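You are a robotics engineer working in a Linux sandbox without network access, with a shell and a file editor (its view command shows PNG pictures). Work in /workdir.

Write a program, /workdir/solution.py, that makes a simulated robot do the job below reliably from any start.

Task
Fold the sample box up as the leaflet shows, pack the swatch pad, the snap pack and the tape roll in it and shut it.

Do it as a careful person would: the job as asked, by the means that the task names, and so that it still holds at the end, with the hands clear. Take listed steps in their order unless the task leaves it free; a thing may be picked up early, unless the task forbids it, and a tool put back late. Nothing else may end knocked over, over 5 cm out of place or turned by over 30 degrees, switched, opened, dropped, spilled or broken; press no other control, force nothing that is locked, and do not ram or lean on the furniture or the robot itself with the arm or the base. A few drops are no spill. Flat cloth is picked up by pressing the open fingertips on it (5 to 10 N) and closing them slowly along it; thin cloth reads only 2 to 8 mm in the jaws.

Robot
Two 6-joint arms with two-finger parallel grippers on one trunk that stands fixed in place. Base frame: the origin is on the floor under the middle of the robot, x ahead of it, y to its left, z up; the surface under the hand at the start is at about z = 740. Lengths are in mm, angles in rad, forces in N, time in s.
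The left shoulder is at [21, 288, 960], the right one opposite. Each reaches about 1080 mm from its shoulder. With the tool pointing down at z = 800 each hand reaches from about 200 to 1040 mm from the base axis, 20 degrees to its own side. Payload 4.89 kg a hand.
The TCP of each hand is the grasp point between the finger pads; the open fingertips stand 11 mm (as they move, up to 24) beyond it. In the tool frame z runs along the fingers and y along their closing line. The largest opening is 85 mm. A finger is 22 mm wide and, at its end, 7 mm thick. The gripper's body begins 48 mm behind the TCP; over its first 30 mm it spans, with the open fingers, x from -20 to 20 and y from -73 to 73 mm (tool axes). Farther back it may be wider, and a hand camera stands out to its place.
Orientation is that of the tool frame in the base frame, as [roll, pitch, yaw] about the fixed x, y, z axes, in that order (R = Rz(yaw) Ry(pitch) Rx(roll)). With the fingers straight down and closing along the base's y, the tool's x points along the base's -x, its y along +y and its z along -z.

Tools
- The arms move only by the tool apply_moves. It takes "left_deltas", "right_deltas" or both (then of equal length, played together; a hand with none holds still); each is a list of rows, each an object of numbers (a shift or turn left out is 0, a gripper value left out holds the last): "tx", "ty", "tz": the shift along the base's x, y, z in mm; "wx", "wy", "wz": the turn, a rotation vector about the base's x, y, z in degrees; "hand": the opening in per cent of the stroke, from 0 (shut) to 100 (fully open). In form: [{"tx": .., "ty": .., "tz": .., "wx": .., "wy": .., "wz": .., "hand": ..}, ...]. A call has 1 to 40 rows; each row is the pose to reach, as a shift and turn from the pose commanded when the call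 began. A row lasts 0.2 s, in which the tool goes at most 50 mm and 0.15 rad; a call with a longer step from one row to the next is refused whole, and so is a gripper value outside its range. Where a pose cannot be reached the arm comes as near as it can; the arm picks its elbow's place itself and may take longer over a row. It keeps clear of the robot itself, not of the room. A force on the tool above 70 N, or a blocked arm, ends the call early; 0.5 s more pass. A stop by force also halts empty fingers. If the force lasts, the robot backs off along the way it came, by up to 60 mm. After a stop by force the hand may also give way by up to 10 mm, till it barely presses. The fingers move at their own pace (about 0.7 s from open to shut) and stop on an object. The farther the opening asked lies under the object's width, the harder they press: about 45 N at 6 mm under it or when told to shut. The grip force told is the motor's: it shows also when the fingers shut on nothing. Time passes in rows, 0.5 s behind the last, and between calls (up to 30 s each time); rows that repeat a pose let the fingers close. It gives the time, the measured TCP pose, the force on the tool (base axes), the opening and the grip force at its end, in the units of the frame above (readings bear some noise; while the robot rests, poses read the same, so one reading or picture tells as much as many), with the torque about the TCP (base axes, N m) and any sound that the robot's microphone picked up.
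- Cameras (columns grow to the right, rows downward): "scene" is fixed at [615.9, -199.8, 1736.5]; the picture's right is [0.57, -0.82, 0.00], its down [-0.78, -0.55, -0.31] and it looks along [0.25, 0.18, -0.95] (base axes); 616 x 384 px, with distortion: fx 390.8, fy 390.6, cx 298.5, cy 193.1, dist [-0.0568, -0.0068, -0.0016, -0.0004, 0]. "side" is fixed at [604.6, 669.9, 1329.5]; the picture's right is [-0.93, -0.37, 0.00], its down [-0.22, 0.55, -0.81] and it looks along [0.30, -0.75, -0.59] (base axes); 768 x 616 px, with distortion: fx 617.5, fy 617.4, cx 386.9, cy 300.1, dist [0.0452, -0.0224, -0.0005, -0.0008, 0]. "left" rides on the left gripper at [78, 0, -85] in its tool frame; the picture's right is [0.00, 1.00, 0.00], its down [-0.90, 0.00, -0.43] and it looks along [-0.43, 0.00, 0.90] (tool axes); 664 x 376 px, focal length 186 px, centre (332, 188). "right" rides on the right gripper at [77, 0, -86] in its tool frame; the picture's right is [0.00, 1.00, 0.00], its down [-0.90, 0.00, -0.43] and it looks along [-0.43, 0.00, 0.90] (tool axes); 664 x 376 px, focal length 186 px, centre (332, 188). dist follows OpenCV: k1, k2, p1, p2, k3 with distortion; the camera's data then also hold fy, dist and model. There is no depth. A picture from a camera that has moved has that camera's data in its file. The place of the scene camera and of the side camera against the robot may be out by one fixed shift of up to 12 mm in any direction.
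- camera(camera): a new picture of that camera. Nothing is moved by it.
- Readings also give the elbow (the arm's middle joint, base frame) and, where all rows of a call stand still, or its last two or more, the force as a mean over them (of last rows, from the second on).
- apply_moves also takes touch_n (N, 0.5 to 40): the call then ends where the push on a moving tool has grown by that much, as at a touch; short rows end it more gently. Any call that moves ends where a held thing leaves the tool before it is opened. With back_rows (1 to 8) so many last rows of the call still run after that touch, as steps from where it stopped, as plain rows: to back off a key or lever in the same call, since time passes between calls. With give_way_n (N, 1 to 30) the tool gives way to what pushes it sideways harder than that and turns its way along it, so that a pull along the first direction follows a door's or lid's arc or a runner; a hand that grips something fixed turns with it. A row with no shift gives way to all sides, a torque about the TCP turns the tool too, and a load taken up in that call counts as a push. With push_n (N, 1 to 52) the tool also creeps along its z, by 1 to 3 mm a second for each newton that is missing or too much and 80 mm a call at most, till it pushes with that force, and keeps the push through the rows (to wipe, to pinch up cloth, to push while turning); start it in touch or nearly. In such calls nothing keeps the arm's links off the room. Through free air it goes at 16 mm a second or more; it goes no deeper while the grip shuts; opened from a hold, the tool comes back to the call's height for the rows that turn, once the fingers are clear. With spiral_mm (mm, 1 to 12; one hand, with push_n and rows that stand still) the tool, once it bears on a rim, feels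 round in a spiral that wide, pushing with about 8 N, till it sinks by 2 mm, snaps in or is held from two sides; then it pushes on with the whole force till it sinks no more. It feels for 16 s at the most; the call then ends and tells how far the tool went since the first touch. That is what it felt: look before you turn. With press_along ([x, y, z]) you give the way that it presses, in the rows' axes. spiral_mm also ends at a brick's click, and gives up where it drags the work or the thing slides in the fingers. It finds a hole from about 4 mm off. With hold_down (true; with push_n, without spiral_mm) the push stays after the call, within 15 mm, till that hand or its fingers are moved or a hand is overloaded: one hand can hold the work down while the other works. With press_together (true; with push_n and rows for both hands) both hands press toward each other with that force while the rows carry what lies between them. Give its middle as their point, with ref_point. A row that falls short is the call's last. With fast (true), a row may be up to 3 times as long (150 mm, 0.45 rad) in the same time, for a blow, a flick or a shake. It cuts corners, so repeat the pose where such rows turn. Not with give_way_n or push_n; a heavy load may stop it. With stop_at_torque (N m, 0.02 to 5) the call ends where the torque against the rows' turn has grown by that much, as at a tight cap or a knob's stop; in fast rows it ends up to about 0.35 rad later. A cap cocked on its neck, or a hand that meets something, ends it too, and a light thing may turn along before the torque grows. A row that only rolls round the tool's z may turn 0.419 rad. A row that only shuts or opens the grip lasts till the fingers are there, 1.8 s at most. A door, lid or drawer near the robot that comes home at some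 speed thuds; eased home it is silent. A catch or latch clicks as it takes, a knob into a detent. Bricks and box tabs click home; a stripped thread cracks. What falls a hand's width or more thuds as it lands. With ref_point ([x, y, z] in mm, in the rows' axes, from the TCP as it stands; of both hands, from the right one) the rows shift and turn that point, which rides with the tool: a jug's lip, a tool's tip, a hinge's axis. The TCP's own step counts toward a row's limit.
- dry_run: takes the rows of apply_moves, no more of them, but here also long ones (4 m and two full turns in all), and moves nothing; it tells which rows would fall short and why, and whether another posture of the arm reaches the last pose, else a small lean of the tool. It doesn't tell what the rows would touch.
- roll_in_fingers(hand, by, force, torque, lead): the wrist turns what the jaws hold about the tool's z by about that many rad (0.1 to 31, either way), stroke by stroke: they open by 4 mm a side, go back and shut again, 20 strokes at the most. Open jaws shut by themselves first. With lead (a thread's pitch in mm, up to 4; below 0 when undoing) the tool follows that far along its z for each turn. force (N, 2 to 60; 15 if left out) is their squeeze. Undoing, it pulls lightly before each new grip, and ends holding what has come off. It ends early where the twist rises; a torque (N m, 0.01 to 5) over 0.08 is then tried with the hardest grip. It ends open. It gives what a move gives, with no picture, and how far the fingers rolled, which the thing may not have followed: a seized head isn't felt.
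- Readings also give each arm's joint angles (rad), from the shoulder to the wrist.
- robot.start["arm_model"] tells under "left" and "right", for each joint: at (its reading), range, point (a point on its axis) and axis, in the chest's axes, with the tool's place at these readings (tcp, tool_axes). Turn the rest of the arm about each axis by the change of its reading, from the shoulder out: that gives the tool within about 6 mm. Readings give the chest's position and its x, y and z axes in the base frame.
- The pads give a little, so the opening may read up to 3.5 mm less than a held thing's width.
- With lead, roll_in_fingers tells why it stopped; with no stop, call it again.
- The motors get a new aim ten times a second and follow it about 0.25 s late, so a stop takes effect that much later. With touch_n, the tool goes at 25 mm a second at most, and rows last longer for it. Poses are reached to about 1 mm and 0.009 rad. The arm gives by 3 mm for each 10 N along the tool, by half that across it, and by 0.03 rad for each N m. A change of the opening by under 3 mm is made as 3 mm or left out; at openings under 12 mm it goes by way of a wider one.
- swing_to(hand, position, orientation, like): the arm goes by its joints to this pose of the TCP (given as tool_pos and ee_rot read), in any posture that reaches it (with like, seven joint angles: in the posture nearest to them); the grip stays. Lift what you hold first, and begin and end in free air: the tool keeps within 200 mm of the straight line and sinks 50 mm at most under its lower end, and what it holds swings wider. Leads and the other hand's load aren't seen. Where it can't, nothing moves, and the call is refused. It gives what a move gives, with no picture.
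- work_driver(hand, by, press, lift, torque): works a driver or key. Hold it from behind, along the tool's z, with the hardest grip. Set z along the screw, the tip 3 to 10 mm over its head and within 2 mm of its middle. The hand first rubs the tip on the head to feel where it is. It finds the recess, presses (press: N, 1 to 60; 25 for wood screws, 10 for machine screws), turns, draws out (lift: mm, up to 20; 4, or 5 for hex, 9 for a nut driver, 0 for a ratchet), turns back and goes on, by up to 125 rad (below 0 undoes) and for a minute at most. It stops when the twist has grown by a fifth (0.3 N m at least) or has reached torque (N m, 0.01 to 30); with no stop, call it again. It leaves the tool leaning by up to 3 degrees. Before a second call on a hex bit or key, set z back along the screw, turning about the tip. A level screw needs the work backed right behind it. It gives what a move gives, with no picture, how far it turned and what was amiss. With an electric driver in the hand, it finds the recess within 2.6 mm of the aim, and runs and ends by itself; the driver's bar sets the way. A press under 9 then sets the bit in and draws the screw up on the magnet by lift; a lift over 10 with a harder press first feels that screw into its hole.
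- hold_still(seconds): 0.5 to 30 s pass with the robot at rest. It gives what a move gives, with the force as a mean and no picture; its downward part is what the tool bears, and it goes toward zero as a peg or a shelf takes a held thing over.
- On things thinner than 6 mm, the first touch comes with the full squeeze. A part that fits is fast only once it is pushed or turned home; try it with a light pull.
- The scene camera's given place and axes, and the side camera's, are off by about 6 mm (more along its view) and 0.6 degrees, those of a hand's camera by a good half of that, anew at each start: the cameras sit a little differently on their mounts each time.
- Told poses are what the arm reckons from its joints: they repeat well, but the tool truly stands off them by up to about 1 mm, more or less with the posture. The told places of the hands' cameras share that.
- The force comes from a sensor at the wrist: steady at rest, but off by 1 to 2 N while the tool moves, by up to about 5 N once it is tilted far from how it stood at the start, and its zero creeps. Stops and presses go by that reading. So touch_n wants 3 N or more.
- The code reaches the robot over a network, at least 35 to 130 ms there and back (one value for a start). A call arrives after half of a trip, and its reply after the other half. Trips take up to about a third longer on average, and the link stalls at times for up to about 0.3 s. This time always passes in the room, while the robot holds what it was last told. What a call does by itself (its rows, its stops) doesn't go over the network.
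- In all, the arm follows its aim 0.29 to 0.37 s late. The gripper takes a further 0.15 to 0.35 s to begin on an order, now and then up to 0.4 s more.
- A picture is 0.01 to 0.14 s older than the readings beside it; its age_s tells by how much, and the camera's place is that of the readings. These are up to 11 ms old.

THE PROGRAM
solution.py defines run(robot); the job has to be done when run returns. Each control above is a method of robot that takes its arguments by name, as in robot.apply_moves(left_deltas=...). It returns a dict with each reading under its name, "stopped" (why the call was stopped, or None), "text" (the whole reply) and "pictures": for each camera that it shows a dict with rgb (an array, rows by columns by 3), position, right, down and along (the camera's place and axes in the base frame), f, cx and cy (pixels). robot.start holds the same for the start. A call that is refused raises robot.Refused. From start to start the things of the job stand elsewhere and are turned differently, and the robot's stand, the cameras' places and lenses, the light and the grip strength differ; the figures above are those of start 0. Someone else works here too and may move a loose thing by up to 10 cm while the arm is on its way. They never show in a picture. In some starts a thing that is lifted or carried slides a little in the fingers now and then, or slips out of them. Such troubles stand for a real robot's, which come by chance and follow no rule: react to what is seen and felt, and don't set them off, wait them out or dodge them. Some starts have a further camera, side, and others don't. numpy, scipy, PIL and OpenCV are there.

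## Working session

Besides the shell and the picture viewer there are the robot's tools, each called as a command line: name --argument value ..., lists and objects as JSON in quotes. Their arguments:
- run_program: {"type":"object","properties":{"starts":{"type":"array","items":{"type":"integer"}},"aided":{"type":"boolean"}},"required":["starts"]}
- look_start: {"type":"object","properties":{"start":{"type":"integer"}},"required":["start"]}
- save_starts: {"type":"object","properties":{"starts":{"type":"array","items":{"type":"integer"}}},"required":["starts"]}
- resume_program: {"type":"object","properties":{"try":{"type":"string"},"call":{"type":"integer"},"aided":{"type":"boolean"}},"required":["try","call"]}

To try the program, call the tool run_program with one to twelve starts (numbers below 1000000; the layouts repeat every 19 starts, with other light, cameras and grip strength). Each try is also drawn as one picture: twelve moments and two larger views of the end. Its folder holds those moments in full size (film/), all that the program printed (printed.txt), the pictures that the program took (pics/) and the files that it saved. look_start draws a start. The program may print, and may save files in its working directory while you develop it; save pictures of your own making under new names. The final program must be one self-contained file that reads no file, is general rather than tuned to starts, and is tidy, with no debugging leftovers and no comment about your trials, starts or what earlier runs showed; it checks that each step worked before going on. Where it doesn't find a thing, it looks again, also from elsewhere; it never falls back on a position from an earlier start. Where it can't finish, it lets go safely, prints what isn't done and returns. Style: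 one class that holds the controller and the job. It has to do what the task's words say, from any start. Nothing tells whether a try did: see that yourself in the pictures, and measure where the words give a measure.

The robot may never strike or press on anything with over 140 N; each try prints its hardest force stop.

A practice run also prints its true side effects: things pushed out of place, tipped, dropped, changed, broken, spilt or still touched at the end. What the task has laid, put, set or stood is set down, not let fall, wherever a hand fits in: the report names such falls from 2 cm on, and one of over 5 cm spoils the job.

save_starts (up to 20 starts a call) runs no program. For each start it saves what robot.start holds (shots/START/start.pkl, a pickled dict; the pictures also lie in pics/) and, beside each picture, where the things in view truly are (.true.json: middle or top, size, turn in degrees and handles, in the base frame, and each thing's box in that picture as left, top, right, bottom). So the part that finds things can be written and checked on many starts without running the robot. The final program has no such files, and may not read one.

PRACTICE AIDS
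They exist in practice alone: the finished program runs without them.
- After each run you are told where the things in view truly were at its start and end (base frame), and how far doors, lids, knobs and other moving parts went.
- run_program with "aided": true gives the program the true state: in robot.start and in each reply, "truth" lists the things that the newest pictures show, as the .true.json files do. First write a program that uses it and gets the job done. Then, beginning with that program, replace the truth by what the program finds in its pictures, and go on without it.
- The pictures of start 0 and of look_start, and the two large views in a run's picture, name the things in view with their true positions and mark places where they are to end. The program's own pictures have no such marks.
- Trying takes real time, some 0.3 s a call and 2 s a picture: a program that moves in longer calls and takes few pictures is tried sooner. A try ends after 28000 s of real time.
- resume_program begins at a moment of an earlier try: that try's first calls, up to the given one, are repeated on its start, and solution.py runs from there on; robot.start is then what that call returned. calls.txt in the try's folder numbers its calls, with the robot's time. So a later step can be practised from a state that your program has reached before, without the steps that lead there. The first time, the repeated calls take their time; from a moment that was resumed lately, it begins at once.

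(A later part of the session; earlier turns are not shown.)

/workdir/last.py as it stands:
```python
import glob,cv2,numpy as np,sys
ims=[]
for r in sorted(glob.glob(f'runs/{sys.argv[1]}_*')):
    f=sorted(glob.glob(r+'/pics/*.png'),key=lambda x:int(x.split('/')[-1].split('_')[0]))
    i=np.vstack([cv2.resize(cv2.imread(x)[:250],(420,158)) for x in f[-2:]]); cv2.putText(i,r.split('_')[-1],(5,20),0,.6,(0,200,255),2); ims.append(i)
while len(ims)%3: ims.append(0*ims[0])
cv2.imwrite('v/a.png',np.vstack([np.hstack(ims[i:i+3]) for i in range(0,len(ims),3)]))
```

run_program --starts '[19001,57002,133003,285004,475005,665006,855010]'

```text
start 19001: the program ran to its end; ended at 789 s after 379 calls; force stops 1, the hardest at 72 N; side effects: none; picture: runs/070_start19001/film.png
truly, at the start (base frame, mm): sample box middle [782.0, -64.0, 741.0], turned 14.0 degrees; swatch pad middle [881.0, 343.0, 749.0], turned 95.0 degrees; sample box inside top [781.0, -62.0, 743.0], turned 14.0 degrees; snap pack middle [677.0, -364.0, 749.0], turned -51.0 degrees; tape roll middle [927.0, -413.0, 750.0], turned -93.0 degrees; sample box left front ear middle [700.0, -196.0, 741.0], turned to -0.0 degrees (shut 90.0, open 0.0); sample box left lid wing middle [631.0, 117.0, 741.0], turned to 0.0 degrees (shut 90.0, open 0.0); sample box left back ear middle [647.0, 12.0, 741.0], turned to 0.0 degrees (shut 90.0, open 0.0); sample box inner wall middle [822.0, -224.0, 741.0], turned to -0.0 degrees (shut 90.0, open 0.0); sample box left side middle [673.0, -92.0, 741.0], turned to 0.0 degrees (shut 90.0, open 0.0); sample box lid flap middle [706.0, 233.0, 741.0], turned to 0.0 degrees (shut 90.0, open 0.0); sample box lid middle [730.0, 139.0, 741.0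], turned to 0.0 degrees (shut 90.0, open 0.0); sample box wall top middle [815.0, -196.0, 741.0], turned to -0.0 degrees (shut 90.0, open 0.0); sample box front wall middle [808.0, -168.0, 741.0], turned to -0.0 degrees (shut 90.0, open 0.0); sample box back wall middle [755.0, 40.0, 741.0], turned to -0.0 degrees (shut 90.0, open 0.0); sample box right lid wing middle [828.0, 167.0, 741.0], turned to 0.0 degrees (shut 90.0, open 0.0)
truly, at the end (base frame, mm): sample box middle [673.0, -96.0, 742.0], turned 2.0 degrees; swatch pad middle [881.0, 343.0, 749.0], turned 95.0 degrees; sample box inside top [673.0, -94.0, 743.0], turned 2.0 degrees; snap pack middle [677.0, -364.0, 749.0], turned -51.0 degrees; tape roll middle [927.0, -413.0, 750.0], turned -93.0 degrees; sample box wall top middle [677.0, -202.0, 789.0], turned to 38.9 degrees (shut 90.0, open 0.0); sample box inner wall middle [676.0, -177.0, 800.0], turned to 64.3 degrees (shut 90.0, open 0.0); sample box front wall middle [676.0, -190.0, 764.0], turned to 60.7 degrees (shut 90.0, open 0.0); sample box left front ear middle [605.0, -169.0, 776.0], turned to 105.7 degrees (shut 90.0, open 0.0); sample box right front ear middle [746.0, -163.0, 776.0], turned to 105.6 degrees (shut 90.0, open 0.0); sample box left side middle [576.0, -100.0, 765.0], turned to 67.4 degrees (shut 90.0, open 0.0); sample box right side middle [769.0, -92.0, 765.0], turned to 67.5 degrees (shut 90.0, open 0.0); sample box back wall middle [668.0, 11.0, 742.0], turned to 0.6 degrees (shut 90.0, open 0.0); sample box left back ear middle [572.0, 7.0, 765.0], turned to 0.5 degrees (shut 90.0, open 0.0); sample box right back ear middle [764.0, 15.0, 765.0], turned to 0.5 degrees (shut 90.0, open 0.0); sample box lid flap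 middle [661.0, 211.0, 742.0], turned to 0.1 degrees (shut 90.0, open 0.0)
truly, parts that move: sample box left front ear turns from 90 (shut) to 0 (open) degrees: -0 at the start, -8 to 170.9 on the way, 105.7 at the end; sample box left lid wing turns from 90 (shut) to 0 (open) degrees: 0 at the start, 0 to 0.1 on the way, 0.1 at the end; sample box left back ear turns from 90 (shut) to 0 (open) degrees: 0 at the start, -8 to 0.5 on the way, 0.5 at the end; sample box inner wall turns from 90 (shut) to 0 (open) degrees: -0 at the start, -0 to 115.4 on the way, 64.3 at the end; sample box left side turns from 90 (shut) to 0 (open) degrees: 0 at the start, 0 to 138.4 on the way, 67.4 at the end; sample box lid flap turns from 90 (shut) to 0 (open) degrees: 0 at the start, 0 to 0.1 on the way, 0.1 at the end; sample box lid turns from 90 (shut) to 0 (open) degrees: 0 at the start, -0.9 to 1.6 on the way, -0.8 at the end; sample box wall top turns from 90 (shut) to 0 (open) degrees: -0 at the start, -0 to 108.7 on the way, 38.9 at the end
Could not roll in the inner wall: the tabs have not clicked home.
Could not roll in the inner wall: a move ended early.
Could not roll in the inner wall: the tabs have not clicked home.
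Could not roll in the inner wall: the box does not look as it should.
Could not roll in the inner wall: the box does not look as it should.
Not done: roll in the inner wall, fold in the back ears, fold the far wing, fold the near wing, fold the flap, raise the back wall, pack the swatch pad, pack the snap pack, pack the tape roll, shut the lid.

start 57002: the program ran to its end; ended at 1267 s after 616 calls; force stops 0; side effects: none; picture: runs/070_start57002/film.png
truly, at the start (base frame, mm): sample box middle [736.0, -119.0, 741.0], turned 5.0 degrees; swatch pad middle [898.0, 325.0, 749.0], turned -35.0 degrees; sample box inside top [736.0, -117.0, 743.0], turned 5.0 degrees; snap pack middle [958.0, -214.0, 749.0], turned 11.0 degrees; tape roll middle [991.0, -292.0, 750.0], turned 12.0 degrees; sample box inner wall middle [749.0, -283.0, 741.0], turned to -0.0 degrees (shut 90.0, open 0.0); sample box wall top middle [747.0, -254.0, 741.0], turned to -0.0 degrees (shut 90.0, open 0.0); sample box lid flap middle [712.0, 187.0, 741.0], turned to 0.0 degrees (shut 90.0, open 0.0); sample box left front ear middle [633.0, -235.0, 741.0], turned to -0.0 degrees (shut 90.0, open 0.0); sample box front wall middle [744.0, -226.0, 741.0], turned to -0.0 degrees (shut 90.0, open 0.0); sample box left lid wing middle [618.0, 85.0, 741.0], turned to 0.0 degrees (shut 90.0, open 0.0); sample box lid middle [719.0, 90.0, 741.0], turned to 0.0 degrees (shut 90.0, open 0.0); sample box right front ear middle [856.0, -217.0, 741.0], turned to -0.0 degrees (shut 90.0, open 0.0); sample box right lid wing middle [821.0, 101.0, 741.0], turned to 0.0 degrees (shut 90.0, open 0.0); sample box left side middle [624.0, -128.0, 741.0], turned to 0.0 degrees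 (shut 90.0, open 0.0); sample box left back ear middle [616.0, -21.0, 741.0], turned to 0.0 degrees (shut 90.0, open 0.0)
truly, at the end (base frame, mm): sample box middle [688.0, -81.0, 741.0], turned 5.0 degrees; swatch pad middle [656.0, -95.0, 752.0], turned -86.0 degrees; sample box inside top [688.0, -79.0, 743.0], turned 5.0 degrees; snap pack middle [722.0, -105.0, 752.0], turned 95.0 degrees; tape roll middle [715.0, -39.0, 753.0], turned -73.0 degrees; sample box wall top middle [695.0, -159.0, 793.0], turned to 89.6 degrees (shut 90.0, open 0.0); sample box front wall middle [696.0, -162.0, 767.0], turned to 89.4 degrees (shut 90.0, open 0.0); sample box right front ear middle [753.0, -154.0, 767.0], turned to 89.6 degrees (shut 90.0, open 0.0); sample box inner wall middle [695.0, -155.0, 767.0], turned to 89.6 degrees (shut 90.0, open 0.0); sample box lid flap middle [695.0, -151.0, 770.0], turned to 86.8 degrees (shut 90.0, open 0.0); sample box left front ear middle [638.0, -164.0, 767.0], turned to 89.6 degrees (shut 90.0, open 0.0); sample box lid middle [688.0, -74.0, 792.0], turned to 92.9 degrees (shut 90.0, open 0.0); sample box right lid wing middle [769.0, -69.0, 772.0], turned to 91.3 degrees (shut 90.0, open 0.0); sample box right side middle [775.0, -73.0, 767.0], turned to 89.3 degrees (shut 90.0, open 0.0); sample box left lid wing middle [606.0, -84.0, 772.0], turned to 89.7 degrees (shut 90.0, open 0.0); sample box left side middle [602.0, -89.0, 767.0], turned to 89.3 degrees (shut 90.0, open 0.0)
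truly, parts that move: sample box inner wall turns from 90 (shut) to 0 (open) degrees: -0 at the start, -0 to 107.8 on the way, 89.6 at the end; sample box wall top turns from 90 (shut) to 0 (open) degrees: -0 at the start, -0 to 108.9 on the way, 89.6 at the end; sample box lid flap turns from 90 (shut) to 0 (open) degrees: 0 at the start, 0 to 106.5 on the way, 86.8 at the end; sample box left front ear turns from 90 (shut) to 0 (open) degrees: -0 at the start, -7.1 to 144.3 on the way, 89.6 at the end; sample box front wall turns from 90 (shut) to 0 (open) degrees: -0 at the start, -0 to 90.8 on the way, 89.4 at the end; sample box left lid wing turns from 90 (shut) to 0 (open) degrees: 0 at the start, 0 to 153.2 on the way, 89.7 at the end; sample box lid turns from 90 (shut) to 0 (open) degrees: 0 at the start, -0.8 to 92.9 on the way, 92.9 at the end; sample box right front ear turns from 90 (shut) to 0 (open) degrees: -0 at the start, -6.9 to 142 on the way, 89.6 at the end
The box is folded, packed and shut.

start 133003: the program ran to its end; ended at 1153 s after 536 calls; force stops 0; side effects: none; picture: runs/070_start133003/film.png
truly, at the start (base frame, mm): sample box middle [764.0, -177.0, 741.0], turned -20.0 degrees; swatch pad middle [808.0, 290.0, 749.0], turned -75.0 degrees; sample box inside top [765.0, -176.0, 743.0], turned -20.0 degrees; snap pack middle [819.0, -486.0, 749.0], turned 138.0 degrees; tape roll middle [1030.0, -275.0, 750.0], turned 110.0 degrees; sample box left lid wing middle [741.0, 57.0, 741.0], turned to 0.0 degrees (shut 90.0, open 0.0); sample box left back ear middle [695.0, -39.0, 741.0], turned to 0.0 degrees (shut 90.0, open 0.0); sample box left side middle [659.0, -139.0, 741.0], turned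 to 0.0 degrees (shut 90.0, open 0.0); sample box inner wall middle [708.0, -332.0, 741.0], turned to -0.0 degrees (shut 90.0, open 0.0); sample box wall top middle [718.0, -305.0, 741.0], turned to -0.0 degrees (shut 90.0, open 0.0); sample box lid middle [836.0, 19.0, 741.0], turned to 0.0 degrees (shut 90.0, open 0.0); sample box back wall middle [801.0, -76.0, 741.0], turned to -0.0 degrees (shut 90.0, open 0.0); sample box lid flap middle [869.0, 111.0, 741.0], turned to 0.0 degrees (shut 90.0, open 0.0); sample box front wall middle [728.0, -278.0, 741.0], turned to -0.0 degrees (shut 90.0, open 0.0); sample box left front ear middle [622.0, -240.0, 741.0], turned to -0.0 degrees (shut 90.0, open 0.0); sample box right front ear middle [833.0, -317.0, 741.0], turned to -0.0 degrees (shut 90.0, open 0.0)
truly, at the end (base frame, mm): sample box middle [711.0, -76.0, 741.0], turned -2.0 degrees; swatch pad middle [677.0, -87.0, 752.0], turned -92.0 degrees; sample box inside top [711.0, -74.0, 743.0], turned -2.0 degrees; snap pack middle [742.0, -103.0, 752.0], turned 88.0 degrees; tape roll middle [742.0, -40.0, 753.0], turned -176.0 degrees; sample box wall top middle [709.0, -154.0, 793.0], turned to 90.1 degrees (shut 90.0, open 0.0); sample box front wall middle [709.0, -158.0, 767.0], turned to 89.4 degrees (shut 90.0, open 0.0); sample box right front ear middle [767.0, -156.0, 767.0], turned to 89.6 degrees (shut 90.0, open 0.0); sample box inner wall middle [709.0, -151.0, 767.0], turned to 89.1 degrees (shut 90.0, open 0.0); sample box lid flap middle [709.0, -146.0, 771.0], turned to 87.0 degrees (shut 90.0, open 0.0); sample box left front ear middle [652.0, -153.0, 767.0], turned to 89.6 degrees (shut 90.0, open 0.0); sample box lid middle [712.0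, -69.0, 792.0], turned to 92.7 degrees (shut 90.0, open 0.0); sample box right lid wing middle [793.0, -74.0, 772.0], turned to 91.2 degrees (shut 90.0, open 0.0); sample box right side middle [798.0, -78.0, 767.0], turned to 89.3 degrees (shut 90.0, open 0.0); sample box left lid wing middle [629.0, -69.0, 772.0], turned to 89.1 degrees (shut 90.0, open 0.0); sample box left side middle [625.0, -73.0, 767.0], turned to 89.3 degrees (shut 90.0, open 0.0)
truly, parts that move: sample box left lid wing turns from 90 (shut) to 0 (open) degrees: 0 at the start, 0 to 150.2 on the way, 89.1 at the end; sample box left back ear turns from 90 (shut) to 0 (open) degrees: 0 at the start, -7.5 to 158.5 on the way, 89.5 at the end; sample box left side turns from 90 (shut) to 0 (open) degrees: 0 at the start, 0 to 138.2 on the way, 89.3 at the end; sample box inner wall turns from 90 (shut) to 0 (open) degrees: -0 at the start, -0 to 109 on the way, 89.1 at the end; sample box wall top turns from 90 (shut) to 0 (open) degrees: -0 at the start, -0 to 108.8 on the way, 90.1 at the end; sample box lid turns from 90 (shut) to 0 (open) degrees: 0 at the start, -1.1 to 92.7 on the way, 92.7 at the end; sample box back wall turns from 90 (shut) to 0 (open) degrees: -0 at the start, -0.3 to 90.6 on the way, 87.5 at the end; sample box lid flap turns from 90 (shut) to 0 (open) degrees: 0 at the start, 0 to 104.3 on the way, 87 at the end
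The box is folded, packed and shut.

start 285004: the program ran to its end; ended at 1101 s after 517 calls; force stops 0; side effects: none; picture: runs/070_start285004/film.png
truly, at the start (base frame, mm): sample box middle [761.0, -212.0, 741.0], turned 1.0 degrees; swatch pad middle [812.0, 264.0, 749.0], turned -47.0 degrees; sample box inside top [761.0, -210.0, 743.0], turned 1.0 degrees; snap pack middle [665.0, -531.0, 749.0], turned 14.0 degrees; tape roll middle [929.0, -457.0, 750.0], turned 35.0 degrees; sample box left lid wing middle [657.0, 0.0, 741.0], turned to 0.0 degrees (shut 90.0, open 0.0); sample box left back ear middle [648.0, -106.0, 741.0], turned to 0.0 degrees (shut 90.0, open 0.0); sample box lid flap middle [757.0, 95.0, 741.0], turned to 0.0 degrees (shut 90.0, open 0.0); sample box lid middle [759.0, -2.0, 741.0], turned to 0.0 degrees (shut 90.0, open 0.0); sample box left front ear middle [651.0, -320.0, 741.0], turned to -0.0 degrees (shut 90.0, open 0.0); sample box inner wall middle [763.0, -376.0, 741.0], turned to -0.0 degrees (shut 90.0, open 0.0); sample box back wall middle [760.0, -104.0, 741.0], turned to -0.0 degrees (shut 90.0, open 0.0); sample box wall top middle [763.0, -348.0, 741.0], turned to -0.0 degrees (shut 90.0, open 0.0); sample box left side middle [649.0, -213.0, 741.0], turned to 0.0 degrees (shut 90.0, open 0.0); sample box front wall middle [763.0, -319.0, 741.0], turned to -0.0 degrees (shut 90.0, open 0.0); sample box right lid wing middle [860.0, 2.0, 741.0], turned to 0.0 degrees (shut 90.0, open 0.0)
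truly, at the end (base frame, mm): sample box middle [620.0, -74.0, 741.0], turned 1.0 degrees; swatch pad middle [586.0, -87.0, 752.0], turned -89.0 degrees; sample box inside top [620.0, -73.0, 743.0], turned 1.0 degrees; snap pack middle [651.0, -100.0, 752.0], turned 91.0 degrees; tape roll middle [650.0, -36.0, 753.0], turned -53.0 degrees; sample box wall top middle [621.0, -153.0, 793.0], turned to 90.3 degrees (shut 90.0, open 0.0); sample box front wall middle [621.0, -156.0, 767.0], turned to 89.4 degrees (shut 90.0, open 0.0); sample box right front ear middle [679.0, -152.0, 767.0], turned to 89.6 degrees (shut 90.0, open 0.0); sample box lid flap middle [621.0, -145.0, 772.0], turned to 87.4 degrees (shut 90.0, open 0.0); sample box inner wall middle [621.0, -149.0, 767.0], turned to 88.9 degrees (shut 90.0, open 0.0); sample box left front ear middle [564.0, -154.0, 767.0], turned to 89.6 degrees (shut 90.0, open 0.0); sample box lid middle [620.0, -67.0, 793.0], turned to 92.2 degrees (shut 90.0, open 0.0); sample box right lid wing middle [701.0, -69.0, 773.0], turned to 91.4 degrees (shut 90.0, open 0.0); sample box right side middle [707.0, -73.0, 767.0], turned to 89.3 degrees (shut 90.0, open 0.0); sample box left lid wing middle [538.0, -72.0, 773.0], turned to 90.1 degrees (shut 90.0, open 0.0); sample box left side middle [533.0, -76.0, 767.0], turned to 89.3 degrees (shut 90.0, open 0.0)
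truly, parts that move: sample box left lid wing turns from 90 (shut) to 0 (open) degrees: 0 at the start, 0 to 153.1 on the way, 90.1 at the end; sample box left back ear turns from 90 (shut) to 0 (open) degrees: 0 at the start, -6.9 to 159.8 on the way, 89.4 at the end; sample box lid flap turns from 90 (shut) to 0 (open) degrees: 0 at the start, 0 to 106.3 on the way, 87.4 at the end; sample box lid turns from 90 (shut) to 0 (open) degrees: 0 at the start, -0.9 to 92.2 on the way, 92.2 at the end; sample box left front ear turns from 90 (shut) to 0 (open) degrees: -0 at the start, -6.9 to 142.7 on the way, 89.6 at the end; sample box inner wall turns from 90 (shut) to 0 (open) degrees: -0 at the start, -0 to 107.7 on the way, 88.9 at the end; sample box back wall turns from 90 (shut) to 0 (open) degrees: -0 at the start, -0.2 to 90.7 on the way, 87.5 at the end; sample box wall top turns from 90 (shut) to 0 (open) degrees: -0 at the start, -0 to 108.6 on the way, 90.3 at the end
The box is folded, packed and shut.

start 475005: the program ran to its end; ended at 1079 s after 513 calls; force stops 0; side effects: none; picture: runs/070_start475005/film.png
truly, at the start (base frame, mm): sample box middle [711.0, -152.0, 741.0], turned 1.0 degrees; swatch pad middle [892.0, 332.0, 749.0], turned 13.0 degrees; sample box inside top [711.0, -151.0, 743.0], turned 1.0 degrees; snap pack middle [946.0, -335.0, 749.0], turned -39.0 degrees; tape roll middle [913.0, -209.0, 750.0], turned 45.0 degrees; sample box left front ear middle [600.0, -261.0, 741.0], turned to -0.0 degrees (shut 90.0, open 0.0); sample box inner wall middle [713.0, -317.0, 741.0], turned to -0.0 degrees (shut 90.0, open 0.0); sample box wall top middle [713.0, -289.0, 741.0], turned to -0.0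 degrees (shut 90.0, open 0.0); sample box front wall middle [712.0, -260.0, 741.0], turned to -0.0 degrees (shut 90.0, open 0.0); sample box left side middle [598.0, -154.0, 741.0], turned to 0.0 degrees (shut 90.0, open 0.0); sample box lid flap middle [706.0, 154.0, 741.0], turned to 0.0 degrees (shut 90.0, open 0.0); sample box left lid wing middle [606.0, 59.0, 741.0], turned to 0.0 degrees (shut 90.0, open 0.0); sample box lid middle [707.0, 57.0, 741.0], turned to 0.0 degrees (shut 90.0, open 0.0); sample box right front ear middle [824.0, -258.0, 741.0], turned to -0.0 degrees (shut 90.0, open 0.0); sample box left back ear middle [597.0, -47.0, 741.0], turned to 0.0 degrees (shut 90.0, open 0.0); sample box right side middle [823.0, -151.0, 741.0], turned to 0.0 degrees (shut 90.0, open 0.0)
truly, at the end (base frame, mm): sample box middle [630.0, -75.0, 741.0], turned -4.0 degrees; swatch pad middle [597.0, -85.0, 752.0], turned 87.0 degrees; sample box inside top [630.0, -73.0, 743.0], turned -4.0 degrees; snap pack middle [661.0, -102.0, 752.0], turned -94.0 degrees; tape roll middle [663.0, -39.0, 753.0], turned 134.0 degrees; sample box wall top middle [625.0, -153.0, 793.0], turned to 90.3 degrees (shut 90.0, open 0.0); sample box front wall middle [625.0, -156.0, 767.0], turned to 89.4 degrees (shut 90.0, open 0.0); sample box right front ear middle [682.0, -157.0, 767.0], turned to 89.6 degrees (shut 90.0, open 0.0); sample box inner wall middle [625.0, -149.0, 767.0], turned to 88.9 degrees (shut 90.0, open 0.0); sample box lid flap middle [626.0, -145.0, 772.0], turned to 87.2 degrees (shut 90.0, open 0.0); sample box left front ear middle [568.0, -149.0, 767.0], turned to 89.6 degrees (shut 90.0, open 0.0); sample box lid middle [630.0, -68.0, 793.0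], turned to 92.4 degrees (shut 90.0, open 0.0); sample box right lid wing middle [712.0, -76.0, 773.0], turned to 90.3 degrees (shut 90.0, open 0.0); sample box right side middle [717.0, -80.0, 767.0], turned to 89.3 degrees (shut 90.0, open 0.0); sample box left lid wing middle [548.0, -66.0, 773.0], turned to 89.3 degrees (shut 90.0, open 0.0); sample box left side middle [543.0, -69.0, 767.0], turned to 89.3 degrees (shut 90.0, open 0.0)
truly, parts that move: sample box left front ear turns from 90 (shut) to 0 (open) degrees: -0 at the start, -7.8 to 143 on the way, 89.6 at the end; sample box inner wall turns from 90 (shut) to 0 (open) degrees: -0 at the start, -0.7 to 108.3 on the way, 88.9 at the end; sample box wall top turns from 90 (shut) to 0 (open) degrees: -0 at the start, -0 to 109.2 on the way, 90.3 at the end; sample box front wall turns from 90 (shut) to 0 (open) degrees: -0 at the start, -0 to 90.8 on the way, 89.4 at the end; sample box left side turns from 90 (shut) to 0 (open) degrees: 0 at the start, 0 to 138.3 on the way, 89.3 at the end; sample box lid flap turns from 90 (shut) to 0 (open) degrees: 0 at the start, 0 to 105.5 on the way, 87.2 at the end; sample box left lid wing turns from 90 (shut) to 0 (open) degrees: 0 at the start, 0 to 150.9 on the way, 89.3 at the end; sample box lid turns from 90 (shut) to 0 (open) degrees: 0 at the start, -1.1 to 92.4 on the way, 92.4 at the end
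The box is folded, packed and shut.

start 665006: the program ran to its end; ended at 1165 s after 563 calls; force stops 0; side effects: none; picture: runs/070_start665006/film.png
truly, at the start (base frame, mm): sample box middle [768.0, 2.0, 741.0], turned 15.0 degrees; swatch pad middle [723.0, 400.0, 749.0], turned -155.0 degrees; sample box inside top [768.0, 3.0, 743.0], turned 15.0 degrees; snap pack middle [628.0, -248.0, 749.0], turned -104.0 degrees; tape roll middle [970.0, -359.0, 750.0], turned -141.0 degrees; sample box left lid wing middle [616.0, 181.0, 741.0], turned to 0.0 degrees (shut 90.0, open 0.0); sample box lid middle [715.0, 204.0, 741.0], turned to 0.0 degrees (shut 90.0, open 0.0); sample box lid flap middle [690.0, 298.0, 741.0], turned to 0.0 degrees (shut 90.0, open 0.0); sample box left back ear middle [633.0, 76.0, 741.0], turned to 0.0 degrees (shut 90.0, open 0.0); sample box back wall middle [741.0, 105.0, 741.0], turned to -0.0 degrees (shut 90.0, open 0.0); sample box right lid wing middle [812.0, 233.0, 741.0], turned to 0.0 degrees (shut 90.0, open 0.0); sample box right back ear middle [849.0, 134.0, 741.0], turned to 0.0 degrees (shut 90.0, open 0.0); sample box left side middle [660.0, -27.0, 741.0], turned to 0.0 degrees (shut 90.0, open 0.0); sample box left front ear middle [688.0, -131.0, 741.0], turned to -0.0 degrees (shut 90.0, open 0.0); sample box right side middle [877.0, 30.0, 741.0], turned to 0.0 degrees (shut 90.0, open 0.0); sample box inner wall middle [811.0, -157.0, 741.0], turned to -0.0 degrees (shut 90.0, open 0.0)
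truly, at the end (base frame, mm): sample box middle [649.0, -80.0, 741.0], turned 6.0 degrees; swatch pad middle [618.0, -95.0, 752.0], turned -85.0 degrees; sample box inside top [648.0, -78.0, 743.0], turned 6.0 degrees; snap pack middle [683.0, -102.0, 752.0], turned -84.0 degrees; tape roll middle [675.0, -37.0, 753.0], turned 134.0 degrees; sample box wall top middle [657.0, -158.0, 793.0], turned to 90.3 degrees (shut 90.0, open 0.0); sample box front wall middle [658.0, -161.0, 767.0], turned to 89.4 degrees (shut 90.0, open 0.0); sample box right front ear middle [714.0, -152.0, 767.0], turned to 89.6 degrees (shut 90.0, open 0.0); sample box inner wall middle [657.0, -154.0, 767.0], turned to 88.9 degrees (shut 90.0, open 0.0); sample box lid flap middle [656.0, -150.0, 771.0], turned to 87.2 degrees (shut 90.0, open 0.0); sample box left front ear middle [600.0, -164.0, 767.0], turned to 89.6 degrees (shut 90.0, open 0.0); sample box lid middle [648.0, -73.0, 792.0], turned to 92.5 degrees (shut 90.0, open 0.0); sample box right lid wing middle [729.0, -67.0, 773.0], turned to 91.0 degrees (shut 90.0, open 0.0); sample box right side middle [735.0, -70.0, 767.0], turned to 89.3 degrees (shut 90.0, open 0.0); sample box left lid wing middle [566.0, -85.0, 773.0], turned to 89.5 degrees (shut 90.0, open 0.0); sample box left side middle [562.0, -89.0, 767.0], turned to 89.3 degrees (shut 90.0, open 0.0)
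truly, parts that move: sample box left lid wing turns from 90 (shut) to 0 (open) degrees: 0 at the start, 0 to 153.6 on the way, 89.5 at the end; sample box lid turns from 90 (shut) to 0 (open) degrees: 0 at the start, -0.8 to 92.5 on the way, 92.5 at the end; sample box lid flap turns from 90 (shut) to 0 (open) degrees: 0 at the start, 0 to 104.9 on the way, 87.2 at the end; sample box left back ear turns from 90 (shut) to 0 (open) degrees: 0 at the start, -7.7 to 161.2 on the way, 89.4 at the end; sample box back wall turns from 90 (shut) to 0 (open) degrees: -0 at the start, -0.4 to 90.7 on the way, 87.5 at the end; sample box right lid wing turns from 90 (shut) to 0 (open) degrees: 0 at the start, 0 to 153.6 on the way, 91 at the end; sample box right back ear turns from 90 (shut) to 0 (open) degrees: 0 at the start, -6.5 to 154.8 on the way, 89.4 at the end; sample box left side turns from 90 (shut) to 0 (open) degrees: 0 at the start, 0 to 138.3 on the way, 89.3 at the end
The box is folded, packed and shut.

start 855010: the program ran to its end; ended at 1136 s after 548 calls; force stops 0; side effects: none; picture: runs/070_start855010/film.png
truly, at the start (base frame, mm): sample box middle [738.0, -76.0, 741.0], turned 15.0 degrees; swatch pad middle [922.0, 408.0, 749.0], turned -11.0 degrees; sample box inside top [738.0, -75.0, 743.0], turned 15.0 degrees; snap pack middle [670.0, -388.0, 749.0], turned -81.0 degrees; tape roll middle [818.0, -406.0, 750.0], turned -149.0 degrees; sample box left front ear middle [657.0, -209.0, 741.0], turned to -0.0 degrees (shut 90.0, open 0.0); sample box left side middle [630.0, -105.0, 741.0], turned to 0.0 degrees (shut 90.0, open 0.0); sample box inner wall middle [780.0, -235.0, 741.0], turned to -0.0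 degrees (shut 90.0, open 0.0); sample box left lid wing middle [585.0, 103.0, 741.0], turned to 0.0 degrees (shut 90.0, open 0.0); sample box wall top middle [773.0, -208.0, 741.0], turned to -0.0 degrees (shut 90.0, open 0.0); sample box front wall middle [765.0, -180.0, 741.0], turned to -0.0 degrees (shut 90.0, open 0.0); sample box lid flap middle [659.0, 220.0, 741.0], turned to 0.0 degrees (shut 90.0, open 0.0); sample box lid middle [684.0, 126.0, 741.0], turned to 0.0 degrees (shut 90.0, open 0.0); sample box left back ear middle [602.0, -2.0, 741.0], turned to 0.0 degrees (shut 90.0, open 0.0); sample box back wall middle [711.0, 28.0, 741.0], turned to -0.0 degrees (shut 90.0, open 0.0); sample box right lid wing middle [782.0, 155.0, 741.0], turned to 0.0 degrees (shut 90.0, open 0.0)
truly, at the end (base frame, mm): sample box middle [656.0, -74.0, 741.0], turned -5.0 degrees; swatch pad middle [623.0, -82.0, 752.0], turned -97.0 degrees; sample box inside top [656.0, -72.0, 743.0], turned -5.0 degrees; snap pack middle [686.0, -102.0, 752.0], turned -95.0 degrees; tape roll middle [691.0, -40.0, 753.0], turned -63.0 degrees; sample box wall top middle [649.0, -152.0, 793.0], turned to 89.8 degrees (shut 90.0, open 0.0); sample box front wall middle [648.0, -155.0, 767.0], turned to 89.4 degrees (shut 90.0, open 0.0); sample box right front ear middle [706.0, -157.0, 767.0], turned to 89.6 degrees (shut 90.0, open 0.0); sample box lid flap middle [649.0, -144.0, 772.0], turned to 87.4 degrees (shut 90.0, open 0.0); sample box inner wall middle [649.0, -148.0, 767.0], turned to 89.4 degrees (shut 90.0, open 0.0); sample box left front ear middle [591.0, -146.0, 767.0], turned to 89.6 degrees (shut 90.0, open 0.0); sample box lid middle [657.0, -67.0, 793.0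], turned to 92.3 degrees (shut 90.0, open 0.0); sample box right lid wing middle [738.0, -77.0, 773.0], turned to 91.3 degrees (shut 90.0, open 0.0); sample box right side middle [742.0, -82.0, 767.0], turned to 89.2 degrees (shut 90.0, open 0.0); sample box left lid wing middle [575.0, -62.0, 773.0], turned to 89.7 degrees (shut 90.0, open 0.0); sample box left side middle [570.0, -66.0, 767.0], turned to 89.2 degrees (shut 90.0, open 0.0)
truly, parts that move: sample box left front ear turns from 90 (shut) to 0 (open) degrees: -0 at the start, -9.4 to 143.2 on the way, 89.6 at the end; sample box left side turns from 90 (shut) to 0 (open) degrees: 0 at the start, 0 to 139.1 on the way, 89.2 at the end; sample box inner wall turns from 90 (shut) to 0 (open) degrees: -0 at the start, -0 to 107.6 on the way, 89.4 at the end; sample box left lid wing turns from 90 (shut) to 0 (open) degrees: 0 at the start, 0 to 152.2 on the way, 89.7 at the end; sample box wall top turns from 90 (shut) to 0 (open) degrees: -0 at the start, -0 to 107.7 on the way, 89.8 at the end; sample box front wall turns from 90 (shut) to 0 (open) degrees: -0 at the start, -0 to 90.8 on the way, 89.4 at the end; sample box lid flap turns from 90 (shut) to 0 (open) degrees: 0 at the start, 0 to 105.9 on the way, 87.4 at the end; sample box lid turns from 90 (shut) to 0 (open) degrees: 0 at the start, -1.1 to 92.3 on the way, 92.3 at the end
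The box is folded, packed and shut.
```

```bash
cd /workdir && python3 last.py 070; cmp solution.py core.py && grep -n "print(\|open(\|^import\|^from\|#" solution.py
```

```text
6:import itertools
7:import re
8:from types import SimpleNamespace
10:import cv2
11:import numpy as np
12:from scipy.spatial import cKDTree
13:from scipy.spatial.transform import Rotation as Rot
148:# Length and width of each thing, and where it is to lie in the box.
151:# The outermost places at which fingertips come down beside the blank.
317:        self.set_box(vec(750, 0, 0))  # only a frame to move in until the box is seen
319:    # Moving. Places are in the box's frame unless they are whole poses.
512:    # Seeing
651:    # Setting the blank right
733:    # Folding
935:    # Packing
1091:    # The job
1103:                print('The %s hand cannot be lifted: %s.' % (hand, reason))
1141:                print('Could not %s: %s.' % (title, reason))
1144:        print('Not done: %s.' % ', '.join(step[0] for step in steps) if steps else 'The box is folded, packed and shut.')
```

View /workdir/v/a.png

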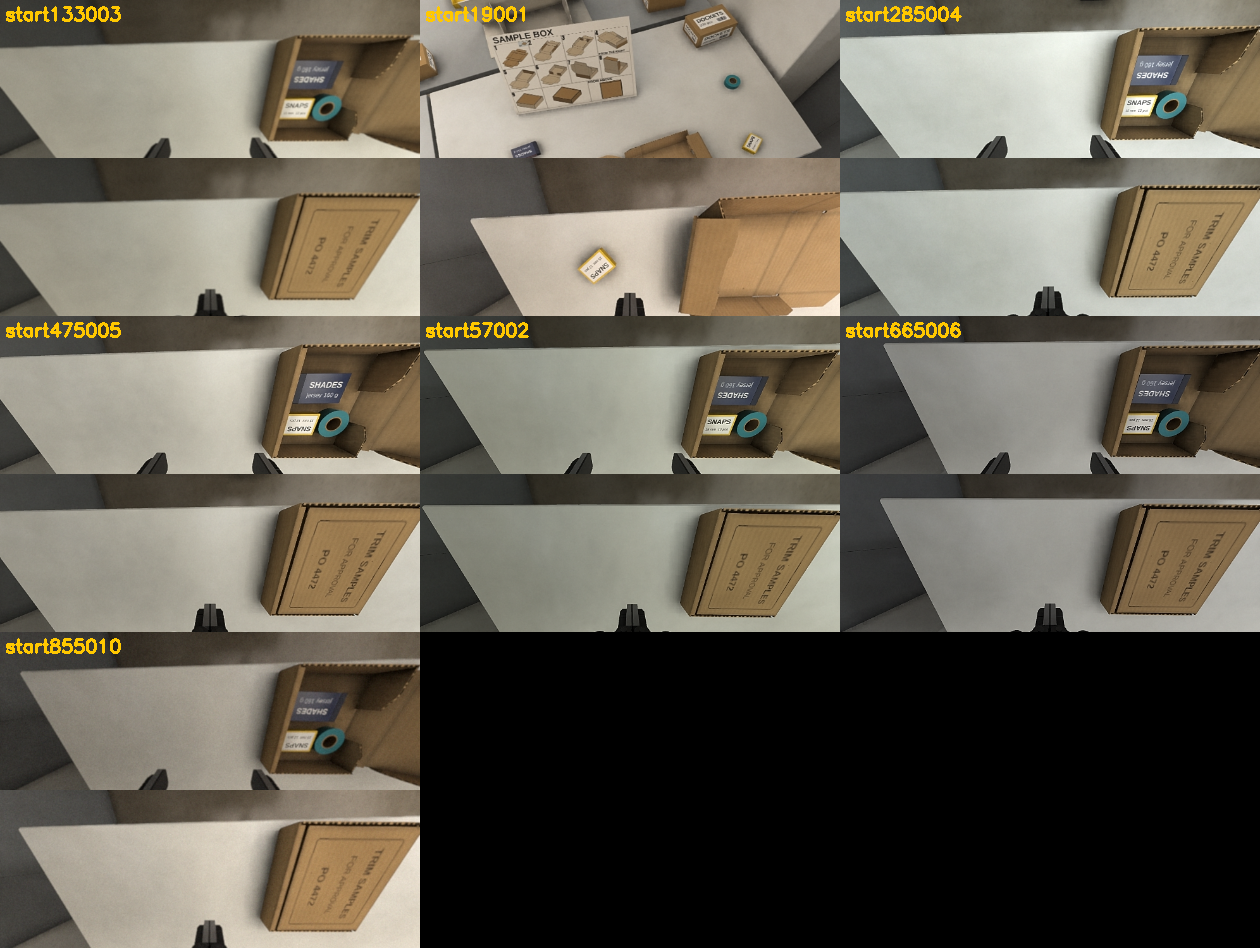

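```bash
cd /workdir && ls && cmp core.py solution.py && echo same && wc -l solution.py
```

```text
FL
L
__pycache__
core.py
core_v1.py
core_v2.py
core_v3.py
core_v4.py
core_v5.py
core_v6.py
dev.py
drop_dev.py
ed.py
full_dev.py
last.py
lay.py
layouts.pkl
lib.py
mock.py
o1.txt
o2.txt
ov.py
ov2.py
pics
runs
seq1.py
seq2.py
seq3.py
sheet.py
shots
solution.py
start0
t1.py
t10.py
t11.py
t12.py
t13.py
t14.py
t15.py
t16.py
t17.py
t2.py
t3.py
t4.py
t5.py
t6.py
t7.py
t8.py
t9.py
v
vt.py
same
1148 solution.py
```

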